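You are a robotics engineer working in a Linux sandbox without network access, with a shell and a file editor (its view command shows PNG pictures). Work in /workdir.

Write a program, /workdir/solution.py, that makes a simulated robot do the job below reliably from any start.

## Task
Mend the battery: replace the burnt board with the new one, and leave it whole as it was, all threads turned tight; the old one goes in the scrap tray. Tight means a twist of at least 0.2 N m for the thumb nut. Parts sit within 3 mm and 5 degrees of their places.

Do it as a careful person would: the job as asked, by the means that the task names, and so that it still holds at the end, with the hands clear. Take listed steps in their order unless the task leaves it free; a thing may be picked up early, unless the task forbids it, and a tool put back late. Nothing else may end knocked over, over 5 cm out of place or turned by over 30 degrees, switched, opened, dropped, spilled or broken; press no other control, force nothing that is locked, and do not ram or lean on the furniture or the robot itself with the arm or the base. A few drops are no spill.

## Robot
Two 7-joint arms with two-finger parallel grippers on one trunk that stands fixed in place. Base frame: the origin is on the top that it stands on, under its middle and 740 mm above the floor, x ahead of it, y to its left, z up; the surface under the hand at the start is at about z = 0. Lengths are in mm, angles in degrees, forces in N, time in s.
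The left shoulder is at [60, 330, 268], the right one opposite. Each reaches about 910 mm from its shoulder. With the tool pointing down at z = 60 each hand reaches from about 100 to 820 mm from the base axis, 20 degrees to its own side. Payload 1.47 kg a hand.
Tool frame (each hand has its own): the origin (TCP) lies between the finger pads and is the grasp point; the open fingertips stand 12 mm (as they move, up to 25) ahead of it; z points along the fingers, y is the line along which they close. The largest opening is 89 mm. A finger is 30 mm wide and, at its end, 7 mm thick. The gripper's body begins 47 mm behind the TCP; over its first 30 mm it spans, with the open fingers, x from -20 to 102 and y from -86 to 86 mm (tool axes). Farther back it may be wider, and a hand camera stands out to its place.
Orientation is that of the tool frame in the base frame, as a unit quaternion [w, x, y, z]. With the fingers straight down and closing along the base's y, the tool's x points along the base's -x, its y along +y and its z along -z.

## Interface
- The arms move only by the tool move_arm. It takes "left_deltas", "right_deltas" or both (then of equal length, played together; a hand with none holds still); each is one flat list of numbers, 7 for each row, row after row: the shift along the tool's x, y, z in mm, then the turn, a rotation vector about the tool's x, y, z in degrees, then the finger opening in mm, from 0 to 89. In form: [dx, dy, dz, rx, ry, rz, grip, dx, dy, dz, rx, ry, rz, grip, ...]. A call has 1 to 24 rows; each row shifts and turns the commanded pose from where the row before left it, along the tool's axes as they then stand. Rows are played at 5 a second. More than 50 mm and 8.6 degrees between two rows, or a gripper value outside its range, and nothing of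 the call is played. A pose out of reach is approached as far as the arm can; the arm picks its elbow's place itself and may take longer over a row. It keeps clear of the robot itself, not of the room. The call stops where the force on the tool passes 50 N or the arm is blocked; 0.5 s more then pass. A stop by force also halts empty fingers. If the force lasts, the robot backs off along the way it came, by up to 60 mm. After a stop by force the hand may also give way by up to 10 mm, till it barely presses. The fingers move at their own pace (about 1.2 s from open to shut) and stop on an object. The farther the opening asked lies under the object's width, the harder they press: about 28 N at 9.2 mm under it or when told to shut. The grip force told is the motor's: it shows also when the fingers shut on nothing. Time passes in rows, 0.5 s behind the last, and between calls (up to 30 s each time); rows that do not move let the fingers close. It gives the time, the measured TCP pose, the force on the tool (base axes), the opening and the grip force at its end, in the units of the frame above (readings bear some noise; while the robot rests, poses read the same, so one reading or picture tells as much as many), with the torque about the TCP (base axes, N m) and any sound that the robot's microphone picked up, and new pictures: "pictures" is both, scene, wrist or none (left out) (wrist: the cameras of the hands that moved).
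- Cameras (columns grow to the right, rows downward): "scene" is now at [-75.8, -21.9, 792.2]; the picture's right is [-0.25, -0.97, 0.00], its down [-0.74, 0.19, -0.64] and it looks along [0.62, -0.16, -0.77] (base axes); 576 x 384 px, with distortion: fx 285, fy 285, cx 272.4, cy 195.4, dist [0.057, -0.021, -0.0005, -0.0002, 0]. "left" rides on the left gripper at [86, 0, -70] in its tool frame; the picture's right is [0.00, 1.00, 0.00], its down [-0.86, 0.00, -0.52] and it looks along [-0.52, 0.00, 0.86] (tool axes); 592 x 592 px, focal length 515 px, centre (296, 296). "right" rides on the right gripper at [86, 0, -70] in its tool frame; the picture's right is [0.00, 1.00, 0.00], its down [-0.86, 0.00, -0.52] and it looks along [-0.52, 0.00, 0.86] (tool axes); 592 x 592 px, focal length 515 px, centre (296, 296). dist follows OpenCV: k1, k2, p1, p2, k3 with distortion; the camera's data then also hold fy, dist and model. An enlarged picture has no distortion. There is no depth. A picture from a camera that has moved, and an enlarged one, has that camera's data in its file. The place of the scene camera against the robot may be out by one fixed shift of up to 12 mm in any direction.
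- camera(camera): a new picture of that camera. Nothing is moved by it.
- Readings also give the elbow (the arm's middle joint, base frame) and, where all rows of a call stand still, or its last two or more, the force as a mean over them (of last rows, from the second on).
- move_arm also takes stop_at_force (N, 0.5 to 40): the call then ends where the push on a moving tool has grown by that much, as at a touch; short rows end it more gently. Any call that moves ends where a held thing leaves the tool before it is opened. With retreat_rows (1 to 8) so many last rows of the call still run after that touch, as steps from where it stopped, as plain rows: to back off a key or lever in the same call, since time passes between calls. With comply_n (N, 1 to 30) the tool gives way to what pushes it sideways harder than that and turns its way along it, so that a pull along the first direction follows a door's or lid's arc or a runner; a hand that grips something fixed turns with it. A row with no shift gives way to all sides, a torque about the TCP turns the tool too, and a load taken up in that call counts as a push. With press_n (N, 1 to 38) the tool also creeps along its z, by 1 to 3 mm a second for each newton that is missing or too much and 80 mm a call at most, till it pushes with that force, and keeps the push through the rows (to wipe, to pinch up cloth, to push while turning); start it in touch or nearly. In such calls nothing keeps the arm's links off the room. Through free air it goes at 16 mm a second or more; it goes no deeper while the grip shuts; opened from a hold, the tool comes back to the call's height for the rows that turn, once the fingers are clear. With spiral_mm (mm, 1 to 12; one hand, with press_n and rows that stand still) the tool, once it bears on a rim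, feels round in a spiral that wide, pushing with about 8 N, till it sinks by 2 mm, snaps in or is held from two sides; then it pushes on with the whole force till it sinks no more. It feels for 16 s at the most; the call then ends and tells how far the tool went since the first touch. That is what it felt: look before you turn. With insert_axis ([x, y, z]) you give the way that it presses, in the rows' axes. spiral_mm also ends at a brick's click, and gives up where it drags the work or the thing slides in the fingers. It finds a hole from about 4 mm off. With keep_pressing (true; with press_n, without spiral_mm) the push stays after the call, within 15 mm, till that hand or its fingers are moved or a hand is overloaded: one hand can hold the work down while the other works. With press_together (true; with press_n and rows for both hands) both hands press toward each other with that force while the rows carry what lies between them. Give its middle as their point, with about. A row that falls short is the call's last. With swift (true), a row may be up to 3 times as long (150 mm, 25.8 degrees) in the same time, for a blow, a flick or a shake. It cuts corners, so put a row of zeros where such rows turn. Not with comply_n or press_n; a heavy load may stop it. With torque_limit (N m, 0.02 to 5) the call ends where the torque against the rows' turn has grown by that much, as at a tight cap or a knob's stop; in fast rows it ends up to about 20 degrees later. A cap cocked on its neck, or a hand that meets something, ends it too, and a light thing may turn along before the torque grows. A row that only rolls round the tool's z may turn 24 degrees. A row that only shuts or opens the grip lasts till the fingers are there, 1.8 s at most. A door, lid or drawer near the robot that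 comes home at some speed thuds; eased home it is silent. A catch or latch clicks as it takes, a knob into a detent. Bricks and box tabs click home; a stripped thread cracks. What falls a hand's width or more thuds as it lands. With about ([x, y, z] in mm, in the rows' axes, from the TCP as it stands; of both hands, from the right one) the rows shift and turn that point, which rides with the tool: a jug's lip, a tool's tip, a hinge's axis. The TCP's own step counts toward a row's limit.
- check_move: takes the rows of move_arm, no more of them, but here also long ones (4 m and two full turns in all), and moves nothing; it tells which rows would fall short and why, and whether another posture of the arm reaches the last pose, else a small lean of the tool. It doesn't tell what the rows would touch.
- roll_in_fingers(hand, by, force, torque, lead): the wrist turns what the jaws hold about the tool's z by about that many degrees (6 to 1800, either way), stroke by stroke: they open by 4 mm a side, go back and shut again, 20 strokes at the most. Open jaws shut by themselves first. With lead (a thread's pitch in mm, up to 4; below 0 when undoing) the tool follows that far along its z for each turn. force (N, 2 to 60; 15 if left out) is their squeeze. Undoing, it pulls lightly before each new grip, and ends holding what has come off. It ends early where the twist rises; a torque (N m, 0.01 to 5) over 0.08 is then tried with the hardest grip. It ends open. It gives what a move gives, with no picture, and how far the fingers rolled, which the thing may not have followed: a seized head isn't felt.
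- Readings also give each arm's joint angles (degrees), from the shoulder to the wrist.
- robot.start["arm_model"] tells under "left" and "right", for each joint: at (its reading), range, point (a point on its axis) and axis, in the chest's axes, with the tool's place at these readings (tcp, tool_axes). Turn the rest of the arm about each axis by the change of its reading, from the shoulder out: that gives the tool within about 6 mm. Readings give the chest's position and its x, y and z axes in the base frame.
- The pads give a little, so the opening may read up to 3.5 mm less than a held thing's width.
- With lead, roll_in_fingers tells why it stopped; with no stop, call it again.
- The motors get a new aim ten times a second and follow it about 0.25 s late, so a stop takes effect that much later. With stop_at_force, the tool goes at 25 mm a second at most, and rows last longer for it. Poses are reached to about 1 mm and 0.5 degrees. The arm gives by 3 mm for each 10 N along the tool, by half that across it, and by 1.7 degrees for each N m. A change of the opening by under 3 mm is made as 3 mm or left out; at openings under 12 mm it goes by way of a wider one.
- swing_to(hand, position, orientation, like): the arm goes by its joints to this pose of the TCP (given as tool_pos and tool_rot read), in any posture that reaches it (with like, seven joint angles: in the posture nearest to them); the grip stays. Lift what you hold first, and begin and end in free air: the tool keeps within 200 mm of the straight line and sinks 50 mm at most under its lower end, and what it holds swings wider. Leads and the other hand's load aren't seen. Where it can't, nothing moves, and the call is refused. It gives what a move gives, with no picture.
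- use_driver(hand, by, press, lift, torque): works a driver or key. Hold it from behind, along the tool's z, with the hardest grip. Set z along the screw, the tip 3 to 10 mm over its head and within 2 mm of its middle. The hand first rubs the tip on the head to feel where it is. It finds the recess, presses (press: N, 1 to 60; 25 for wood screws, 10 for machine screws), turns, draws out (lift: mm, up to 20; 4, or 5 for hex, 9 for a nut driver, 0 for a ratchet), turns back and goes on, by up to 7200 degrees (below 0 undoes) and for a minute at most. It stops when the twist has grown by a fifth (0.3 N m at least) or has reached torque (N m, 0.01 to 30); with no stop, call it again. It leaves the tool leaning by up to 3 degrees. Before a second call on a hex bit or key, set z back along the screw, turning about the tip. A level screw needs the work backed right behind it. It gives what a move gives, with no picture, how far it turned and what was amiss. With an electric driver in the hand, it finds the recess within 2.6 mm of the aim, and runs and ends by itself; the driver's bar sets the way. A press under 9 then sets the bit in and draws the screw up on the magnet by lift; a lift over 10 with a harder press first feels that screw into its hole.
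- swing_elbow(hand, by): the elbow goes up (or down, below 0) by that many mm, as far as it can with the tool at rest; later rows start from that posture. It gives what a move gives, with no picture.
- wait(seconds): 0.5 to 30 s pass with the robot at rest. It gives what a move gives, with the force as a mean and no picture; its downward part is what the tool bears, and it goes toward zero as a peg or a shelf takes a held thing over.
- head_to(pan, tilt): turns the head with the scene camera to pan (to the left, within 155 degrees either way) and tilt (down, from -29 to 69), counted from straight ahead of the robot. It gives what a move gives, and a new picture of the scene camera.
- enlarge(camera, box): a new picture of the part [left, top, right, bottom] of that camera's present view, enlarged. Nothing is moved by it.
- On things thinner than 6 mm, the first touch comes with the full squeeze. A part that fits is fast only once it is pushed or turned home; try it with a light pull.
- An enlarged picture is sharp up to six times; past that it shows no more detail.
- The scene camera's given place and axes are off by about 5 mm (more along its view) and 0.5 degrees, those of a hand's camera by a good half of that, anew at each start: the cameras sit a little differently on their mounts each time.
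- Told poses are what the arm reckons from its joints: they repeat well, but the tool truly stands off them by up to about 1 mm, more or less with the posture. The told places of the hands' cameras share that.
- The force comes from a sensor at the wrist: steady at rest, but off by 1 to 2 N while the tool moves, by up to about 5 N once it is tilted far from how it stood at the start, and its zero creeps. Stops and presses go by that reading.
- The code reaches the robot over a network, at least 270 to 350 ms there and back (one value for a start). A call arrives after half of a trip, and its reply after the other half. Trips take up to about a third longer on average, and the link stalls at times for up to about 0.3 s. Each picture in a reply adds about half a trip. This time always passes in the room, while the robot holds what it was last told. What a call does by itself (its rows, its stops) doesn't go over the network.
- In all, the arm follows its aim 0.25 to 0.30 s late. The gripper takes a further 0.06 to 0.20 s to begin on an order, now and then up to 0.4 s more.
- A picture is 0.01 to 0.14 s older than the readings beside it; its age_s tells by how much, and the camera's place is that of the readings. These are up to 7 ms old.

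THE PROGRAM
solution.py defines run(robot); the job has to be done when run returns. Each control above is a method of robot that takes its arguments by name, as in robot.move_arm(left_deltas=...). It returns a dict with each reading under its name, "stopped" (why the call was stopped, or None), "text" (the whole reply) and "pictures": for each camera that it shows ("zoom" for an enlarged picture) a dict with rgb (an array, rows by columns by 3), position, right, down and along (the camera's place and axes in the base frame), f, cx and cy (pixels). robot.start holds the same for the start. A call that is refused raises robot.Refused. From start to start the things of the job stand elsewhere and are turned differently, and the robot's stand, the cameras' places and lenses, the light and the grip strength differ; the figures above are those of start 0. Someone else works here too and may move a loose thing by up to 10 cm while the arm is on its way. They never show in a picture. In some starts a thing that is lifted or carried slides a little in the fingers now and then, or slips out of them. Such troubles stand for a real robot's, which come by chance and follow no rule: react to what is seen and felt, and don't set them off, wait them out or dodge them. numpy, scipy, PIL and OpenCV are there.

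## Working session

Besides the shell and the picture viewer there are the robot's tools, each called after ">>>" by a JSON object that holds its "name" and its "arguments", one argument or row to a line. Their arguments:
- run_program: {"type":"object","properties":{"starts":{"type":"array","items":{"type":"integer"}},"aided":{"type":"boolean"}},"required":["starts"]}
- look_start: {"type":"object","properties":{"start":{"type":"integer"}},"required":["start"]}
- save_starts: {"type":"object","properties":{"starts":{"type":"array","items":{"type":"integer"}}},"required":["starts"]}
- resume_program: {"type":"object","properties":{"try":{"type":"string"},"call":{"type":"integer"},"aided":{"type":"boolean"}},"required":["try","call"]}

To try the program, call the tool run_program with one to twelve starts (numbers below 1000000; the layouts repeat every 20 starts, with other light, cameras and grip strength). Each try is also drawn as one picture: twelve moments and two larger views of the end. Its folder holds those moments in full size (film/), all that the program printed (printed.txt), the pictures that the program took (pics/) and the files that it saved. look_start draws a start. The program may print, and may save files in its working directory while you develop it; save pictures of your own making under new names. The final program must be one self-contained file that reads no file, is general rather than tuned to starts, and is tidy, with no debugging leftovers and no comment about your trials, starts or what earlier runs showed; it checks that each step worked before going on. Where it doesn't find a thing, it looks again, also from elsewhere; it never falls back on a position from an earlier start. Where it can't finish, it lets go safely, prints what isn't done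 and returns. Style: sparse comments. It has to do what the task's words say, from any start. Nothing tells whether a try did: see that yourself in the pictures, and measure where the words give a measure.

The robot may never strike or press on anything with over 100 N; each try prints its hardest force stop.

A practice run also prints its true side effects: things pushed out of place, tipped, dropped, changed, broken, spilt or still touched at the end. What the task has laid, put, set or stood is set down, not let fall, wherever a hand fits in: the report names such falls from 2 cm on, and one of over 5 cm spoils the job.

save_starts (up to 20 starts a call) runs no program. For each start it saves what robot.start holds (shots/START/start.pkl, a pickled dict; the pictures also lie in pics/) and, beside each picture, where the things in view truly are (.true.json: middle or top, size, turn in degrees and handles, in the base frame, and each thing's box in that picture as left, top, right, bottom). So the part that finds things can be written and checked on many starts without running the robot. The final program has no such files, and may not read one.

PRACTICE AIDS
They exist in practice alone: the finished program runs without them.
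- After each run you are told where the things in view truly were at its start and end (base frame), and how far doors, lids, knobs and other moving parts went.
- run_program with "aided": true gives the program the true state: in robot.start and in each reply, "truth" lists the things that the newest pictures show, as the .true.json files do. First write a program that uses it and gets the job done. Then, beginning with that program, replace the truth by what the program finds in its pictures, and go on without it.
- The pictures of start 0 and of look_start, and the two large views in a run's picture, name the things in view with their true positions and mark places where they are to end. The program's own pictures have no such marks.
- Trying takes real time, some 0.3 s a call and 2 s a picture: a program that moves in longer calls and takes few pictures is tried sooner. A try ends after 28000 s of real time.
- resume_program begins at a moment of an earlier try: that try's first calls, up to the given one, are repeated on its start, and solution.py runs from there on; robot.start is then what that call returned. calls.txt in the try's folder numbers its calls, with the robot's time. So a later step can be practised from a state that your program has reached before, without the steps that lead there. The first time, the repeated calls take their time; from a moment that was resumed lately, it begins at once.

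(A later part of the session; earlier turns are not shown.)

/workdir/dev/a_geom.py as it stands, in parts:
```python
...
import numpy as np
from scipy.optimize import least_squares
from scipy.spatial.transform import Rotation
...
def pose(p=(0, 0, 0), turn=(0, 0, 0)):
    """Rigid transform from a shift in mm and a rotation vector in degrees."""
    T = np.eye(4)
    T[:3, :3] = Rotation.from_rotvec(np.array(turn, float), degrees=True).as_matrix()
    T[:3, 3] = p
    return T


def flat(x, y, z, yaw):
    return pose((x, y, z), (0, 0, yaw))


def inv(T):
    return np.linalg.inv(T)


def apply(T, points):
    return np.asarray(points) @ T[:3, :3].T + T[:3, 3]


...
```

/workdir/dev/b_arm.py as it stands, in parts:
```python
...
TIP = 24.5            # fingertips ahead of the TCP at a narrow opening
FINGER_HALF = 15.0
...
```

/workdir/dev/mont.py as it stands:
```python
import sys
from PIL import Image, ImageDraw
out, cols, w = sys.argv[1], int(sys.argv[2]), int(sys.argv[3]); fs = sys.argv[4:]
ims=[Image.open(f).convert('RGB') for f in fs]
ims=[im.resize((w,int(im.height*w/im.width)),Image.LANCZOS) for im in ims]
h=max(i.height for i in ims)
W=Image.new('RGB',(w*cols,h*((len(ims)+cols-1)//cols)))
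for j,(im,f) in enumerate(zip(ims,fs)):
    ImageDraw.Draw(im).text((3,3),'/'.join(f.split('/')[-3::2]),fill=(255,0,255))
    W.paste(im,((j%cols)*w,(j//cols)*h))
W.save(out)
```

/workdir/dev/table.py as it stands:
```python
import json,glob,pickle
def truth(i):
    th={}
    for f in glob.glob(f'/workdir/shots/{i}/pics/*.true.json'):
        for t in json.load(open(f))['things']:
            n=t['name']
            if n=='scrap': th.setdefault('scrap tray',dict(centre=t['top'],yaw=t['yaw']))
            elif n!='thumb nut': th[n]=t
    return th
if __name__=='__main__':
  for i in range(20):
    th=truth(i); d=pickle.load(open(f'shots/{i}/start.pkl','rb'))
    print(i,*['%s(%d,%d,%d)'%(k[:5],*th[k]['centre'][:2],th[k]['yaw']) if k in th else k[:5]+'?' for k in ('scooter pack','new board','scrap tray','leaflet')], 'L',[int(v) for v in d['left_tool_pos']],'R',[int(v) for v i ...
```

View /workdir/tmp/a.png

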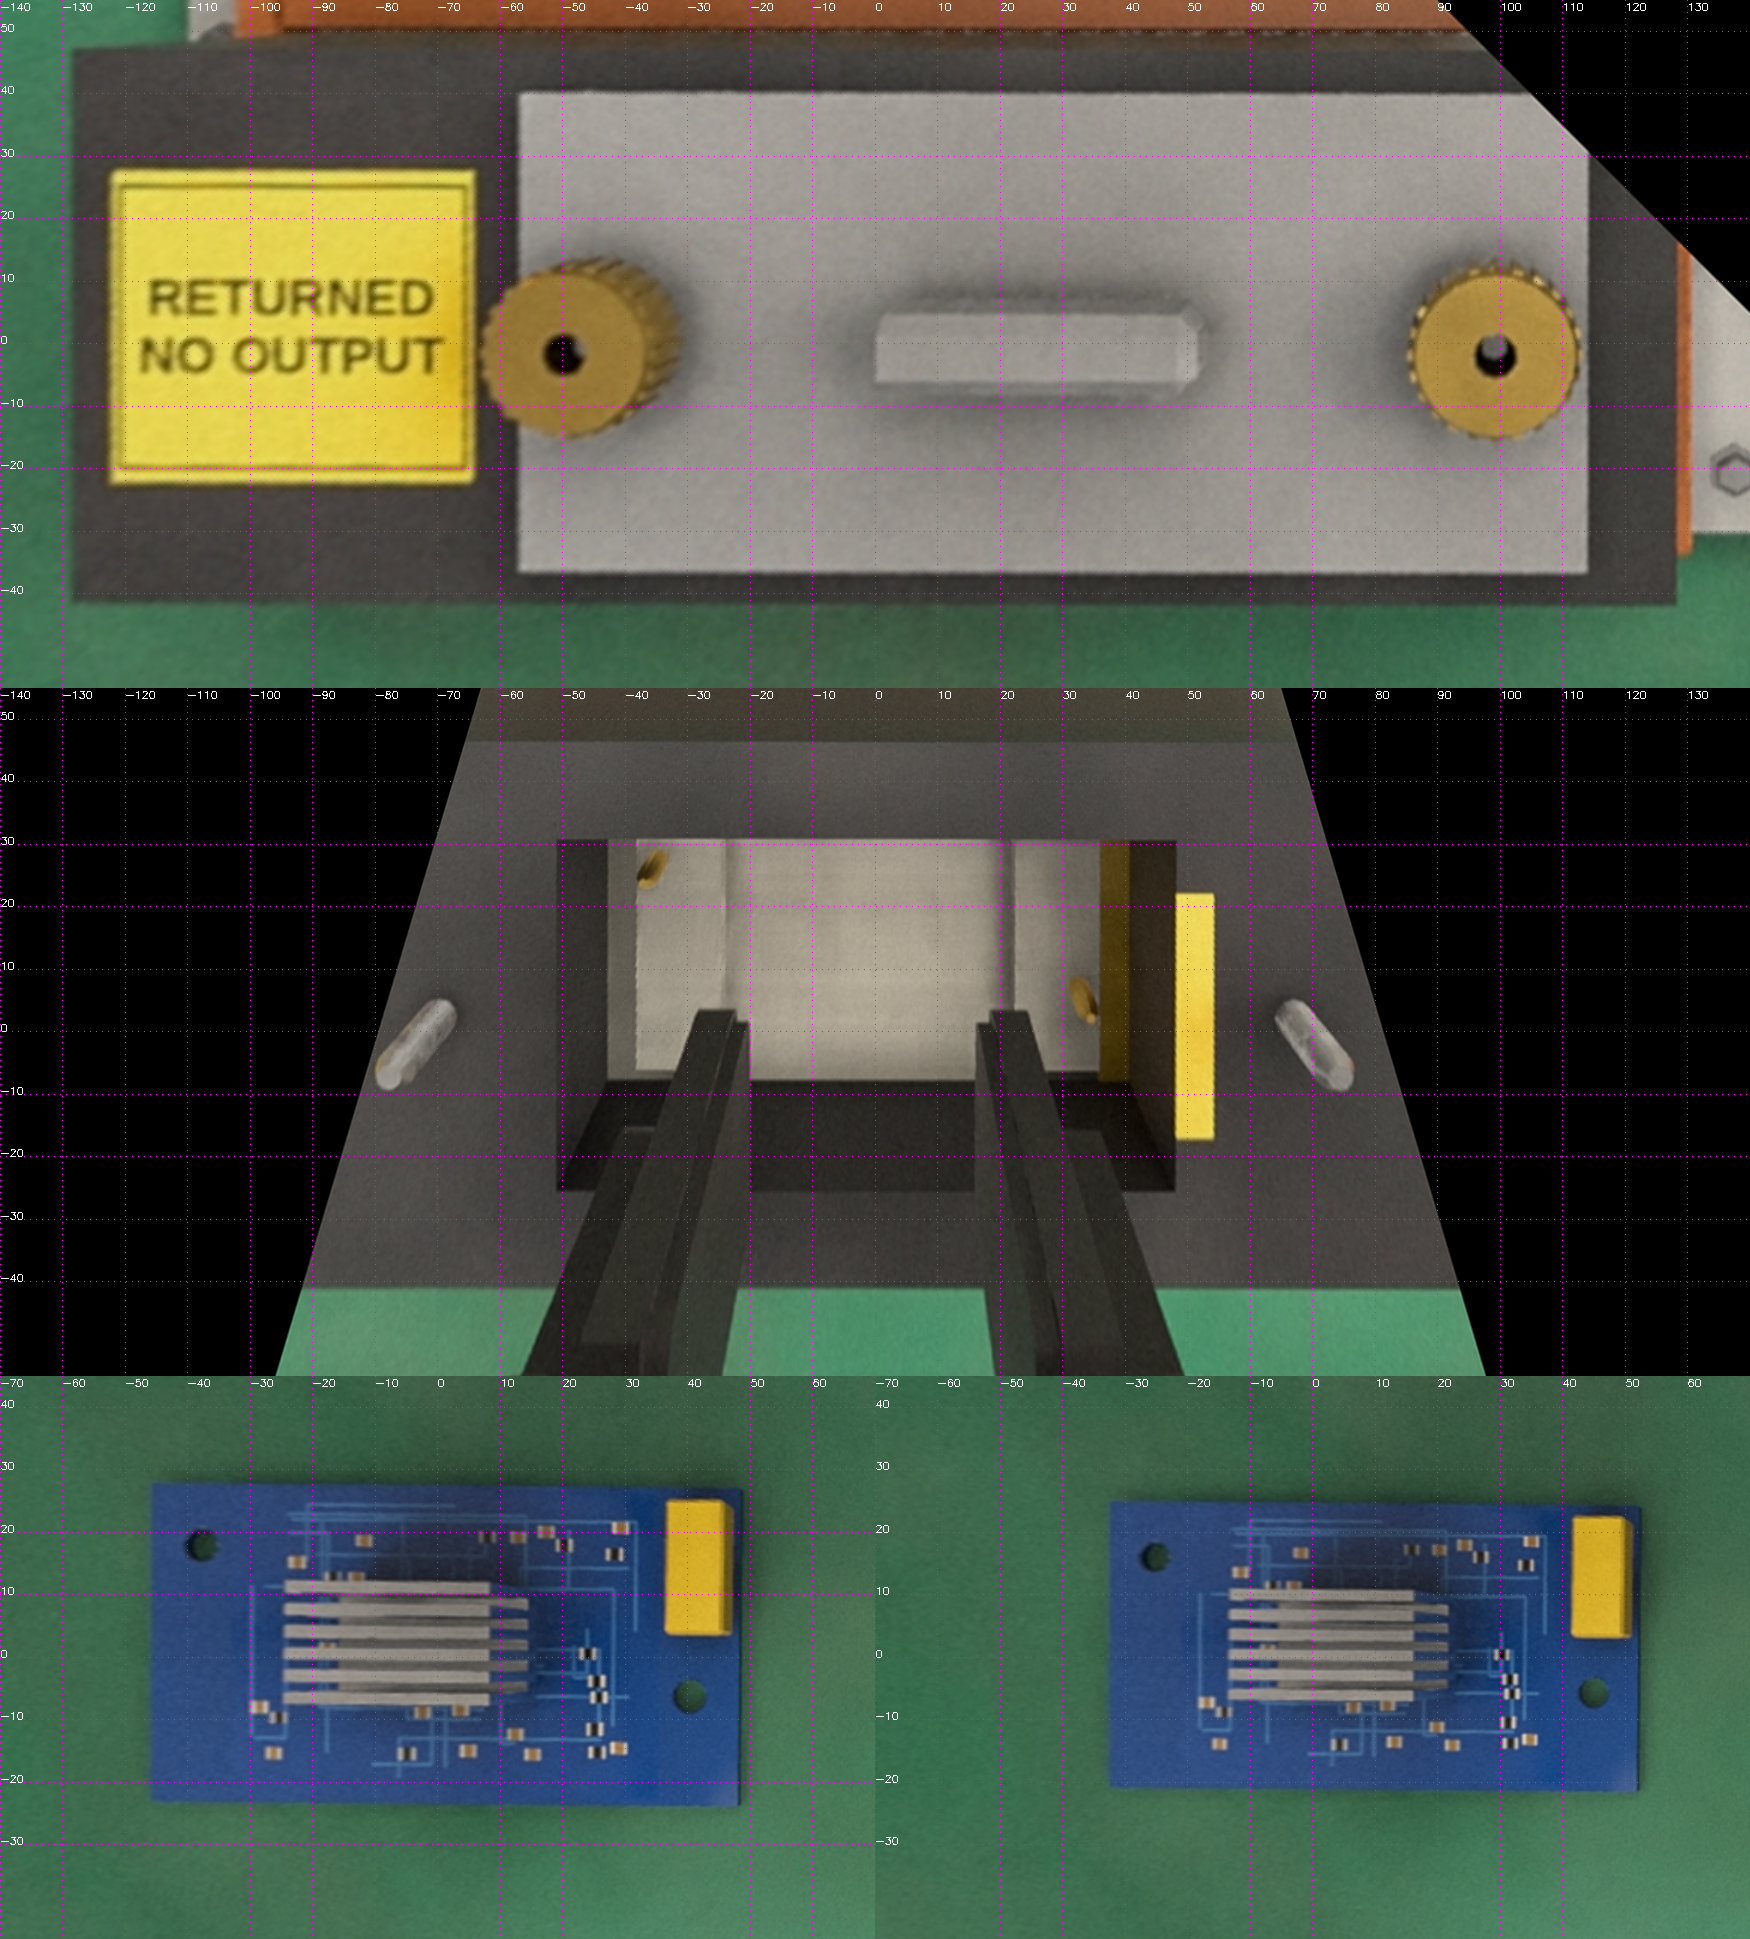

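```bash
cd /workdir; python3 dev/mont.py tmp/a.png 3 592 shots/13/pics/000_left.png shots/13/pics/000_right.png shots/19/pics/000_right.png shots/9/pics/000_left.png shots/6/pics/000_right.png shots/16/pics/000_left.png; ls runs/008_start3; tail -c 1500 runs/008_start3/printed.txt; grep -n -i "left the\|slip\|leav" runs/008_start3/calls.txt runs/008_start3/log.txt | head -5 | cut -c1-400
```

```text
calls.txt
film
film.png
log.txt
pics
printed.txt
solution.py
```

View /workdir/tmp/a.png

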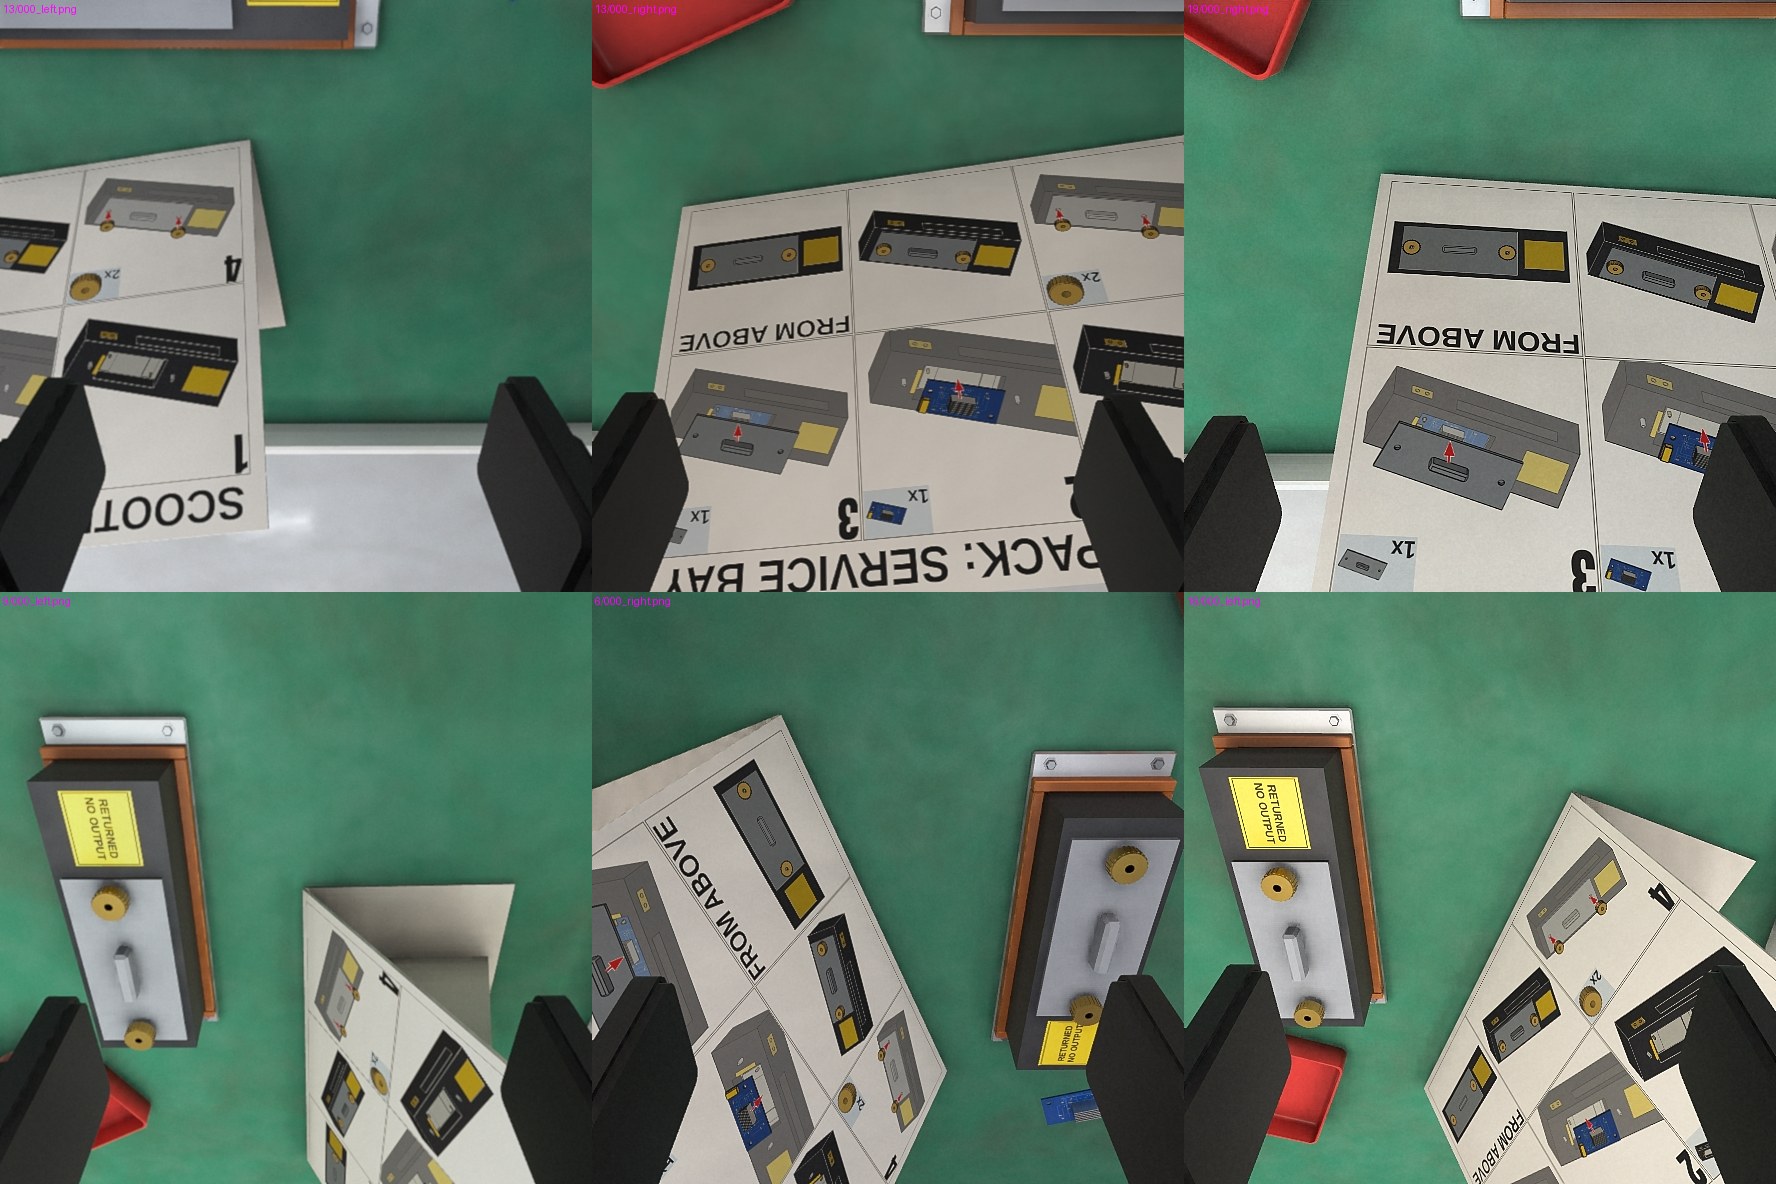

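```bash
cd /workdir
cat > dev/c_view.py <<'E'
# ---------------------------------------------------------------- pictures

def ramp(value, low, high):
    return np.clip((value - low) / (high - low), 0, 1)


class View:
    """One picture with its camera, its colour classes and what the fingers hide."""

    def __init__(self, picture, arm=None):
        self.told = pose(picture["position"])
        self.told[:3, :3] = Rotation.from_matrix(
            np.column_stack([picture[k] for k in ("right", "down", "along")])).as_matrix()
        self.arm = arm
        if arm:
            self.tool, self.gap = arm.tool, arm.gap
        self.focal = np.array([picture["f"], picture.get("fy", picture["f"])])
        self.middle = np.array([picture["cx"], picture["cy"]]) - 0.5
        self.dist = picture.get("dist", np.zeros(5))
        self.rgb = cv2.GaussianBlur(np.float32(picture["rgb"]), (0, 0), 0.6)
        self.layers = self.classify()

    def classify(self):
        r, g, b = np.moveaxis(self.rgb, 2, 0) + 4
        top, low = np.maximum(np.maximum(r, g), b), np.minimum(np.minimum(r, g), b)
        green = ramp((g - np.maximum(r, (r + 3 * b) / 4)) / top, 0.08, 0.16) * ramp(top, 30, 45)
        level = np.median(g[green > 0.9]) if (green > 0.9).mean() > 0.03 else 115.0
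        plain = 1 - ramp((top - low) / top, 0.2, 0.32)
        return {
            "green": green,
            "other": 1 - green,
            "yellow": ramp((np.minimum(r, g) - b) / top, 0.12, 0.25) * ramp(g / r, 0.55, 0.65) * ramp(r / g, 0.85, 0.95),
            "blue": ramp((b - g) / top, 0.06, 0.16) * ramp((b - r) / top, 0.1, 0.2),
            "red": ramp((r - g) / top, 0.3, 0.45) * ramp((b - g) / top, -0.16, -0.1),
            "grey": plain * ramp(g / level, 0.7, 0.95),
            "dark": 1 - ramp(top / level, 0.75, 1.0),
            "light": g / level,
            "warm": ((r + g) / 2 - b) / level,
            "bluish": (b - g) / level,
            "reddish": (r - g) / level,
        }

    @property
    def camera(self):
        return self.told @ self.arm.mount if self.arm else self.told

    def project(self, points):
        p = apply(inv(self.camera), points)
        xy = p[..., :2] / np.maximum(p[..., 2:], 1.0)
        rr = np.minimum((xy ** 2).sum(-1, keepdims=True), 2.0)
        return xy * (1 + self.dist[0] * rr + self.dist[1] * rr ** 2) * self.focal + self.middle

    def in_sight(self, points, margin=2):
        pixels = self.project(points)
        seen = (pixels >= margin).all(-1) & (pixels <= np.array(self.rgb.shape[1::-1]) - 1 - margin).all(-1)
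        if self.arm:
            eye = apply(inv(self.tool), self.camera[:3, 3])
            ray = apply(inv(self.tool), points) - eye
            ahead, across = np.maximum(ray[..., 2], 1e-3), np.maximum(-ray[..., 0], 1e-3)
            enters = (eye[0] - FINGER_HALF - 3) / across
            leaves = np.minimum(np.minimum((eye[0] + FINGER_HALF + 3) / across, (TIP + 1 - eye[2]) / ahead), 1)
            seen &= (leaves < enters) | (abs(eye[1] + leaves * ray[..., 1]) < self.gap / 2 - 2)
        return seen

    def read(self, layer, pixels):
        return ndimage.map_coordinates(self.layers[layer], [pixels[..., 1], pixels[..., 0]], order=1, mode="nearest")

    def evidence(self, colour, points):
        """+1 where the points show this colour, -1 where they don't, 0 where they are out of sight."""
        return (2 * self.read(colour, self.project(points)) - 1) * self.in_sight(points)


E
sed -i 's/^from scipy.optimize import least_squares/from scipy import ndimage\nfrom scipy.optimize import least_squares/' dev/a_geom.py
cat > dev/vt.py <<'E'
"""offline helpers"""
import sys,json,glob,pickle,os,time
os.chdir('/workdir'); sys.path.insert(0,'dev')
for f in ('a_geom','b_arm','c_view','d_shapes'):
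    if os.path.exists(f'dev/{f}.py'): exec(compile(open(f'dev/{f}.py').read(),f,'exec'))
from table import truth
np.set_printoptions(precision=2,suppress=True,linewidth=200)
CAM=pose((86,0,-70)); CAM[:3,:3]=Rotation.from_matrix(np.array([[0,1,0],[-.8565,0,-.516],[-.516,0,.8565]]).T).as_matrix()
class FakeArm:
    def __init__(s): s.mount=np.eye(4); s.gap=89; s.tool=np.eye(4)
def load(f,gap=89,arm=None):
    c=json.load(open(f+'.json')); c['rgb']=cv2.imread(f+'.png')[...,::-1]
    if 'scene' in f: return View(c)
    arm=arm or FakeArm(); arm.gap=gap
    v=View(c,arm); v.tool=v.told@inv(CAM); return v
def classes(v):
    o=np.zeros_like(v.rgb)
    for k,c in dict(green=(0,160,0),yellow=(255,255,0),blue=(0,0,255),red=(255,0,0),grey=(170,170,170)).items(): o+=v.layers[k][...,None]*c
    return np.clip(o,0,255).astype('u1')
def sheet(ims,cols,w,out='tmp/a.png'):
    ims=[cv2.resize(np.uint8(i),(w,int(w*i.shape[0]/i.shape[1])),interpolation=cv2.INTER_AREA) for i in ims]
    h=max(i.shape[0] for i in ims); ims=[np.pad(i,((0,h-i.shape[0]),(0,0),(0,0))) for i in ims]
    while len(ims)%cols: ims.append(ims[0]*0)
    cv2.imwrite(out,np.vstack([np.hstack(ims[j:j+cols]) for j in range(0,len(ims),cols)])[...,::-1])
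E
cat > tmp/t1.py <<'E'
exec(open('/workdir/dev/vt.py').read())
sheet([classes(load(f'shots/{i}/pics/000_scene')) for i in range(20)],4,480)
E
python3 tmp/t1.py
```

```text
(no output)
```

View /workdir/tmp/a.png

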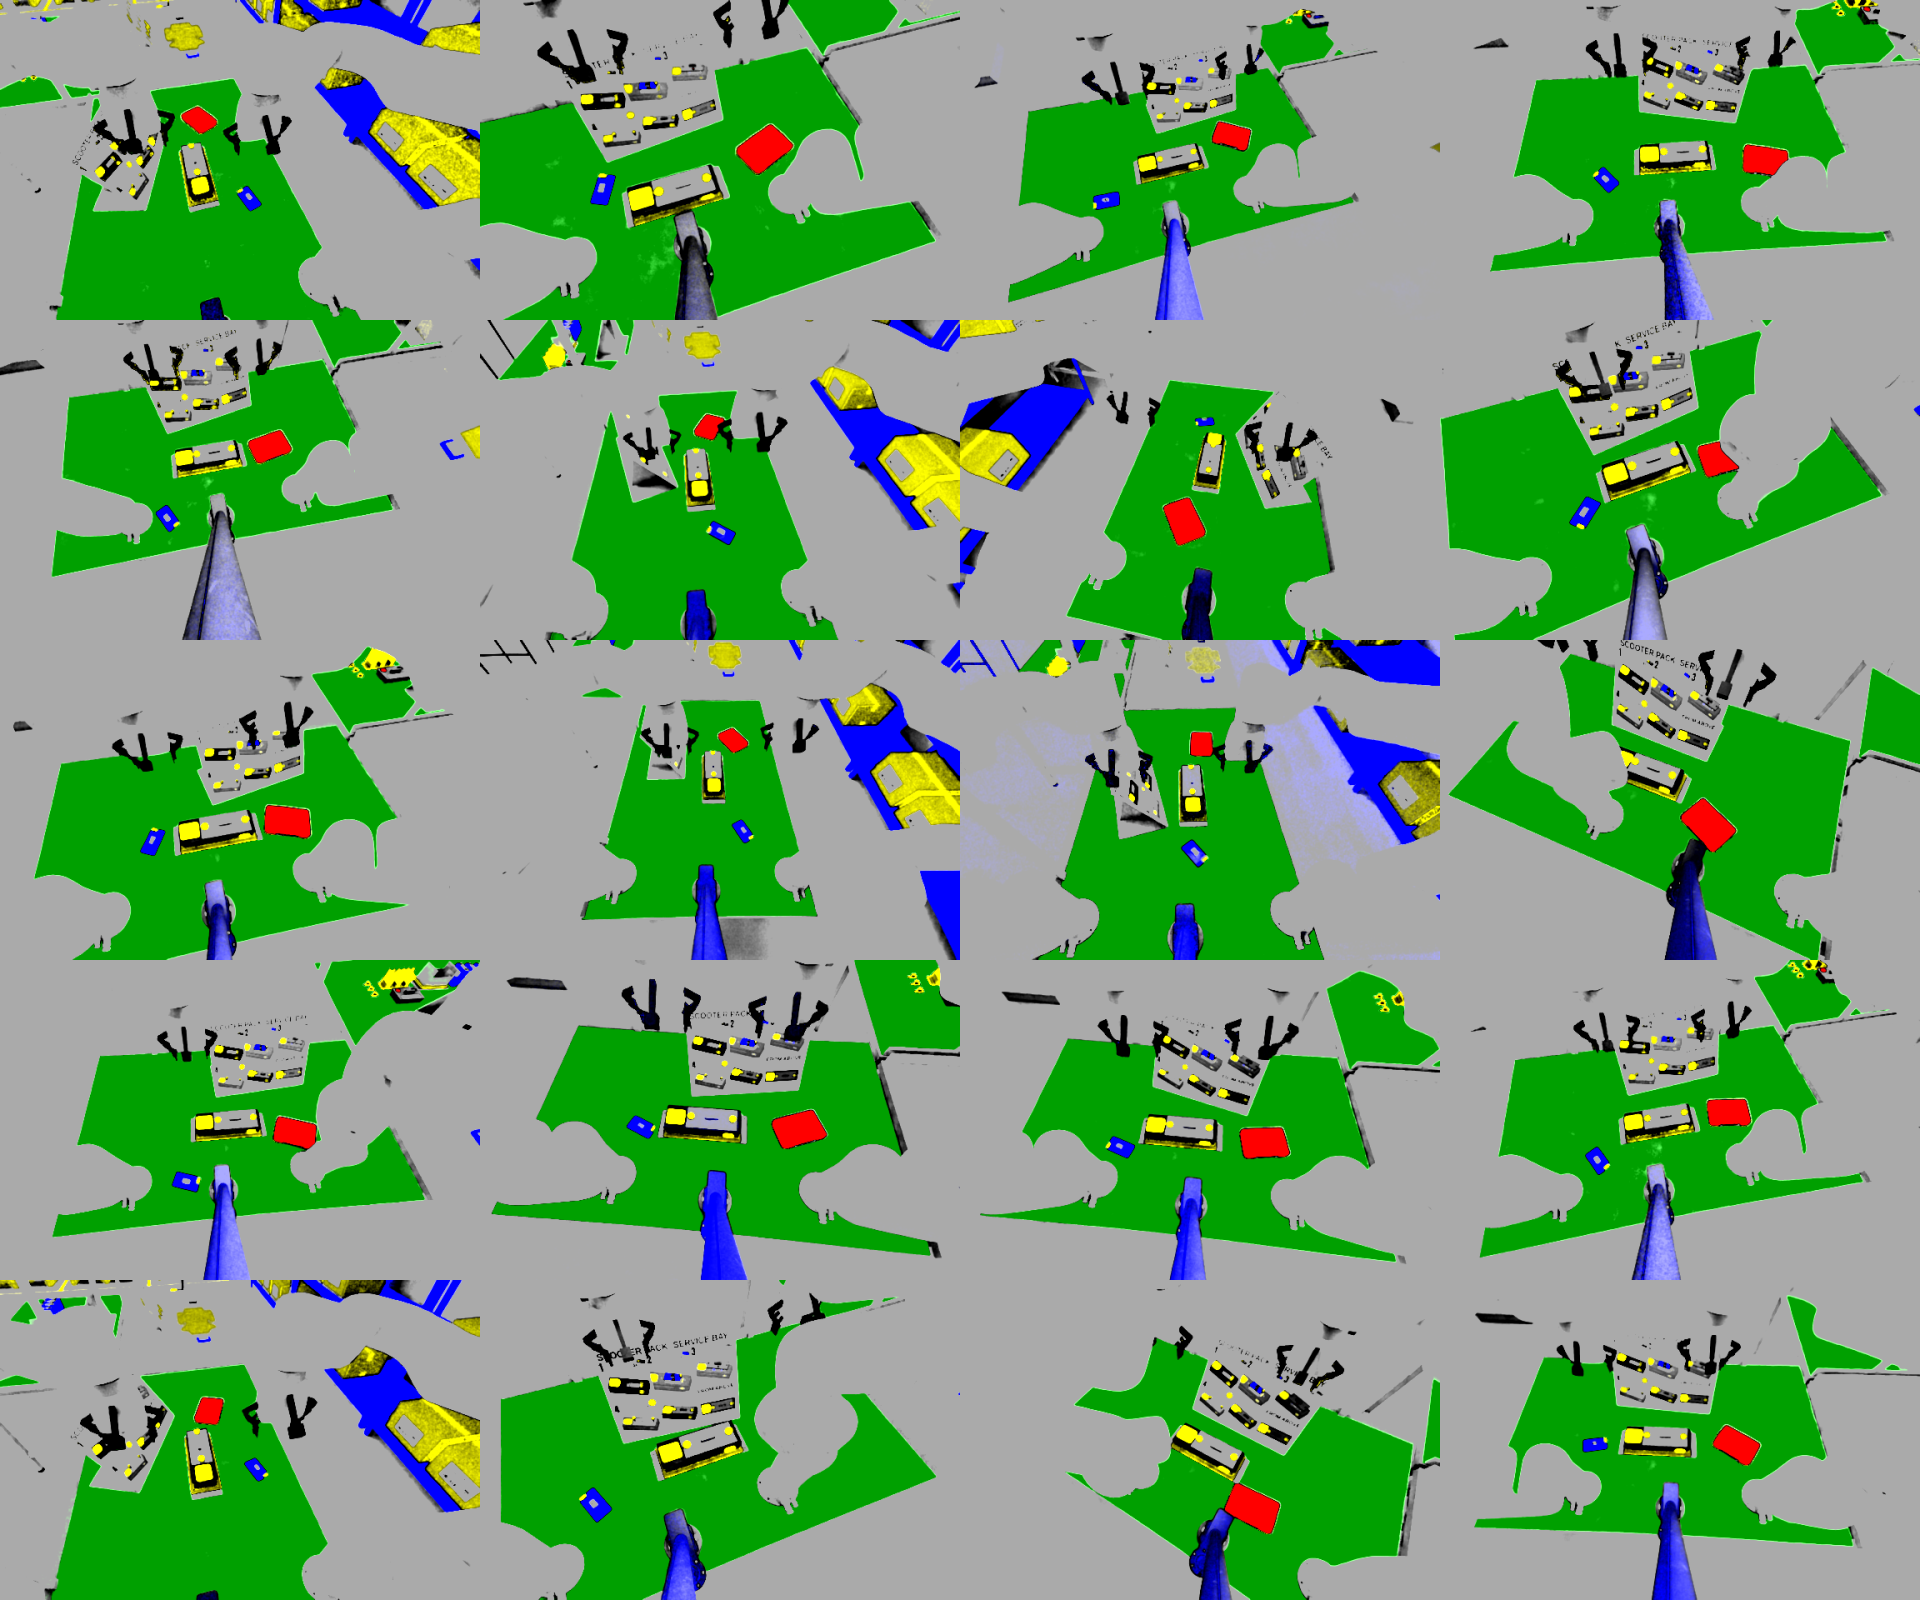

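```bash
cd /workdir; cat > tmp/t2.py <<'E'
exec(open('/workdir/dev/vt.py').read())
ims=[]
for i,cam in ((13,'right'),(1,'scene'),(17,'scene'),(16,'left'),(6,'right'),(19,'right')):
    t=truth(i)['leaflet']; T=flat(*t['centre'][:2],0,t['yaw']); v=load(f'shots/{i}/pics/000_{cam}')
    xs=np.arange(-240,240,.8); zs=np.arange(290,-25,-.8)
    XX,ZZ=np.meshgrid(xs,zs); P=np.stack([XX,-96+ZZ*133/265,ZZ],-1)
    uv=v.project(apply(T,P)).astype('f'); o=cv2.remap(v.rgb,uv[...,0],uv[...,1],cv2.INTER_LINEAR)
    for x in range(-200,201,50): o[::5,int((x+240)/.8)]=(255,0,255)
    for z in range(0,266,50): o[int((290-z)/.8),::5]=(255,0,255)
    ims.append(o)
sheet(ims,3,600)
E
python3 tmp/t2.py
```

```text
(no output)
```

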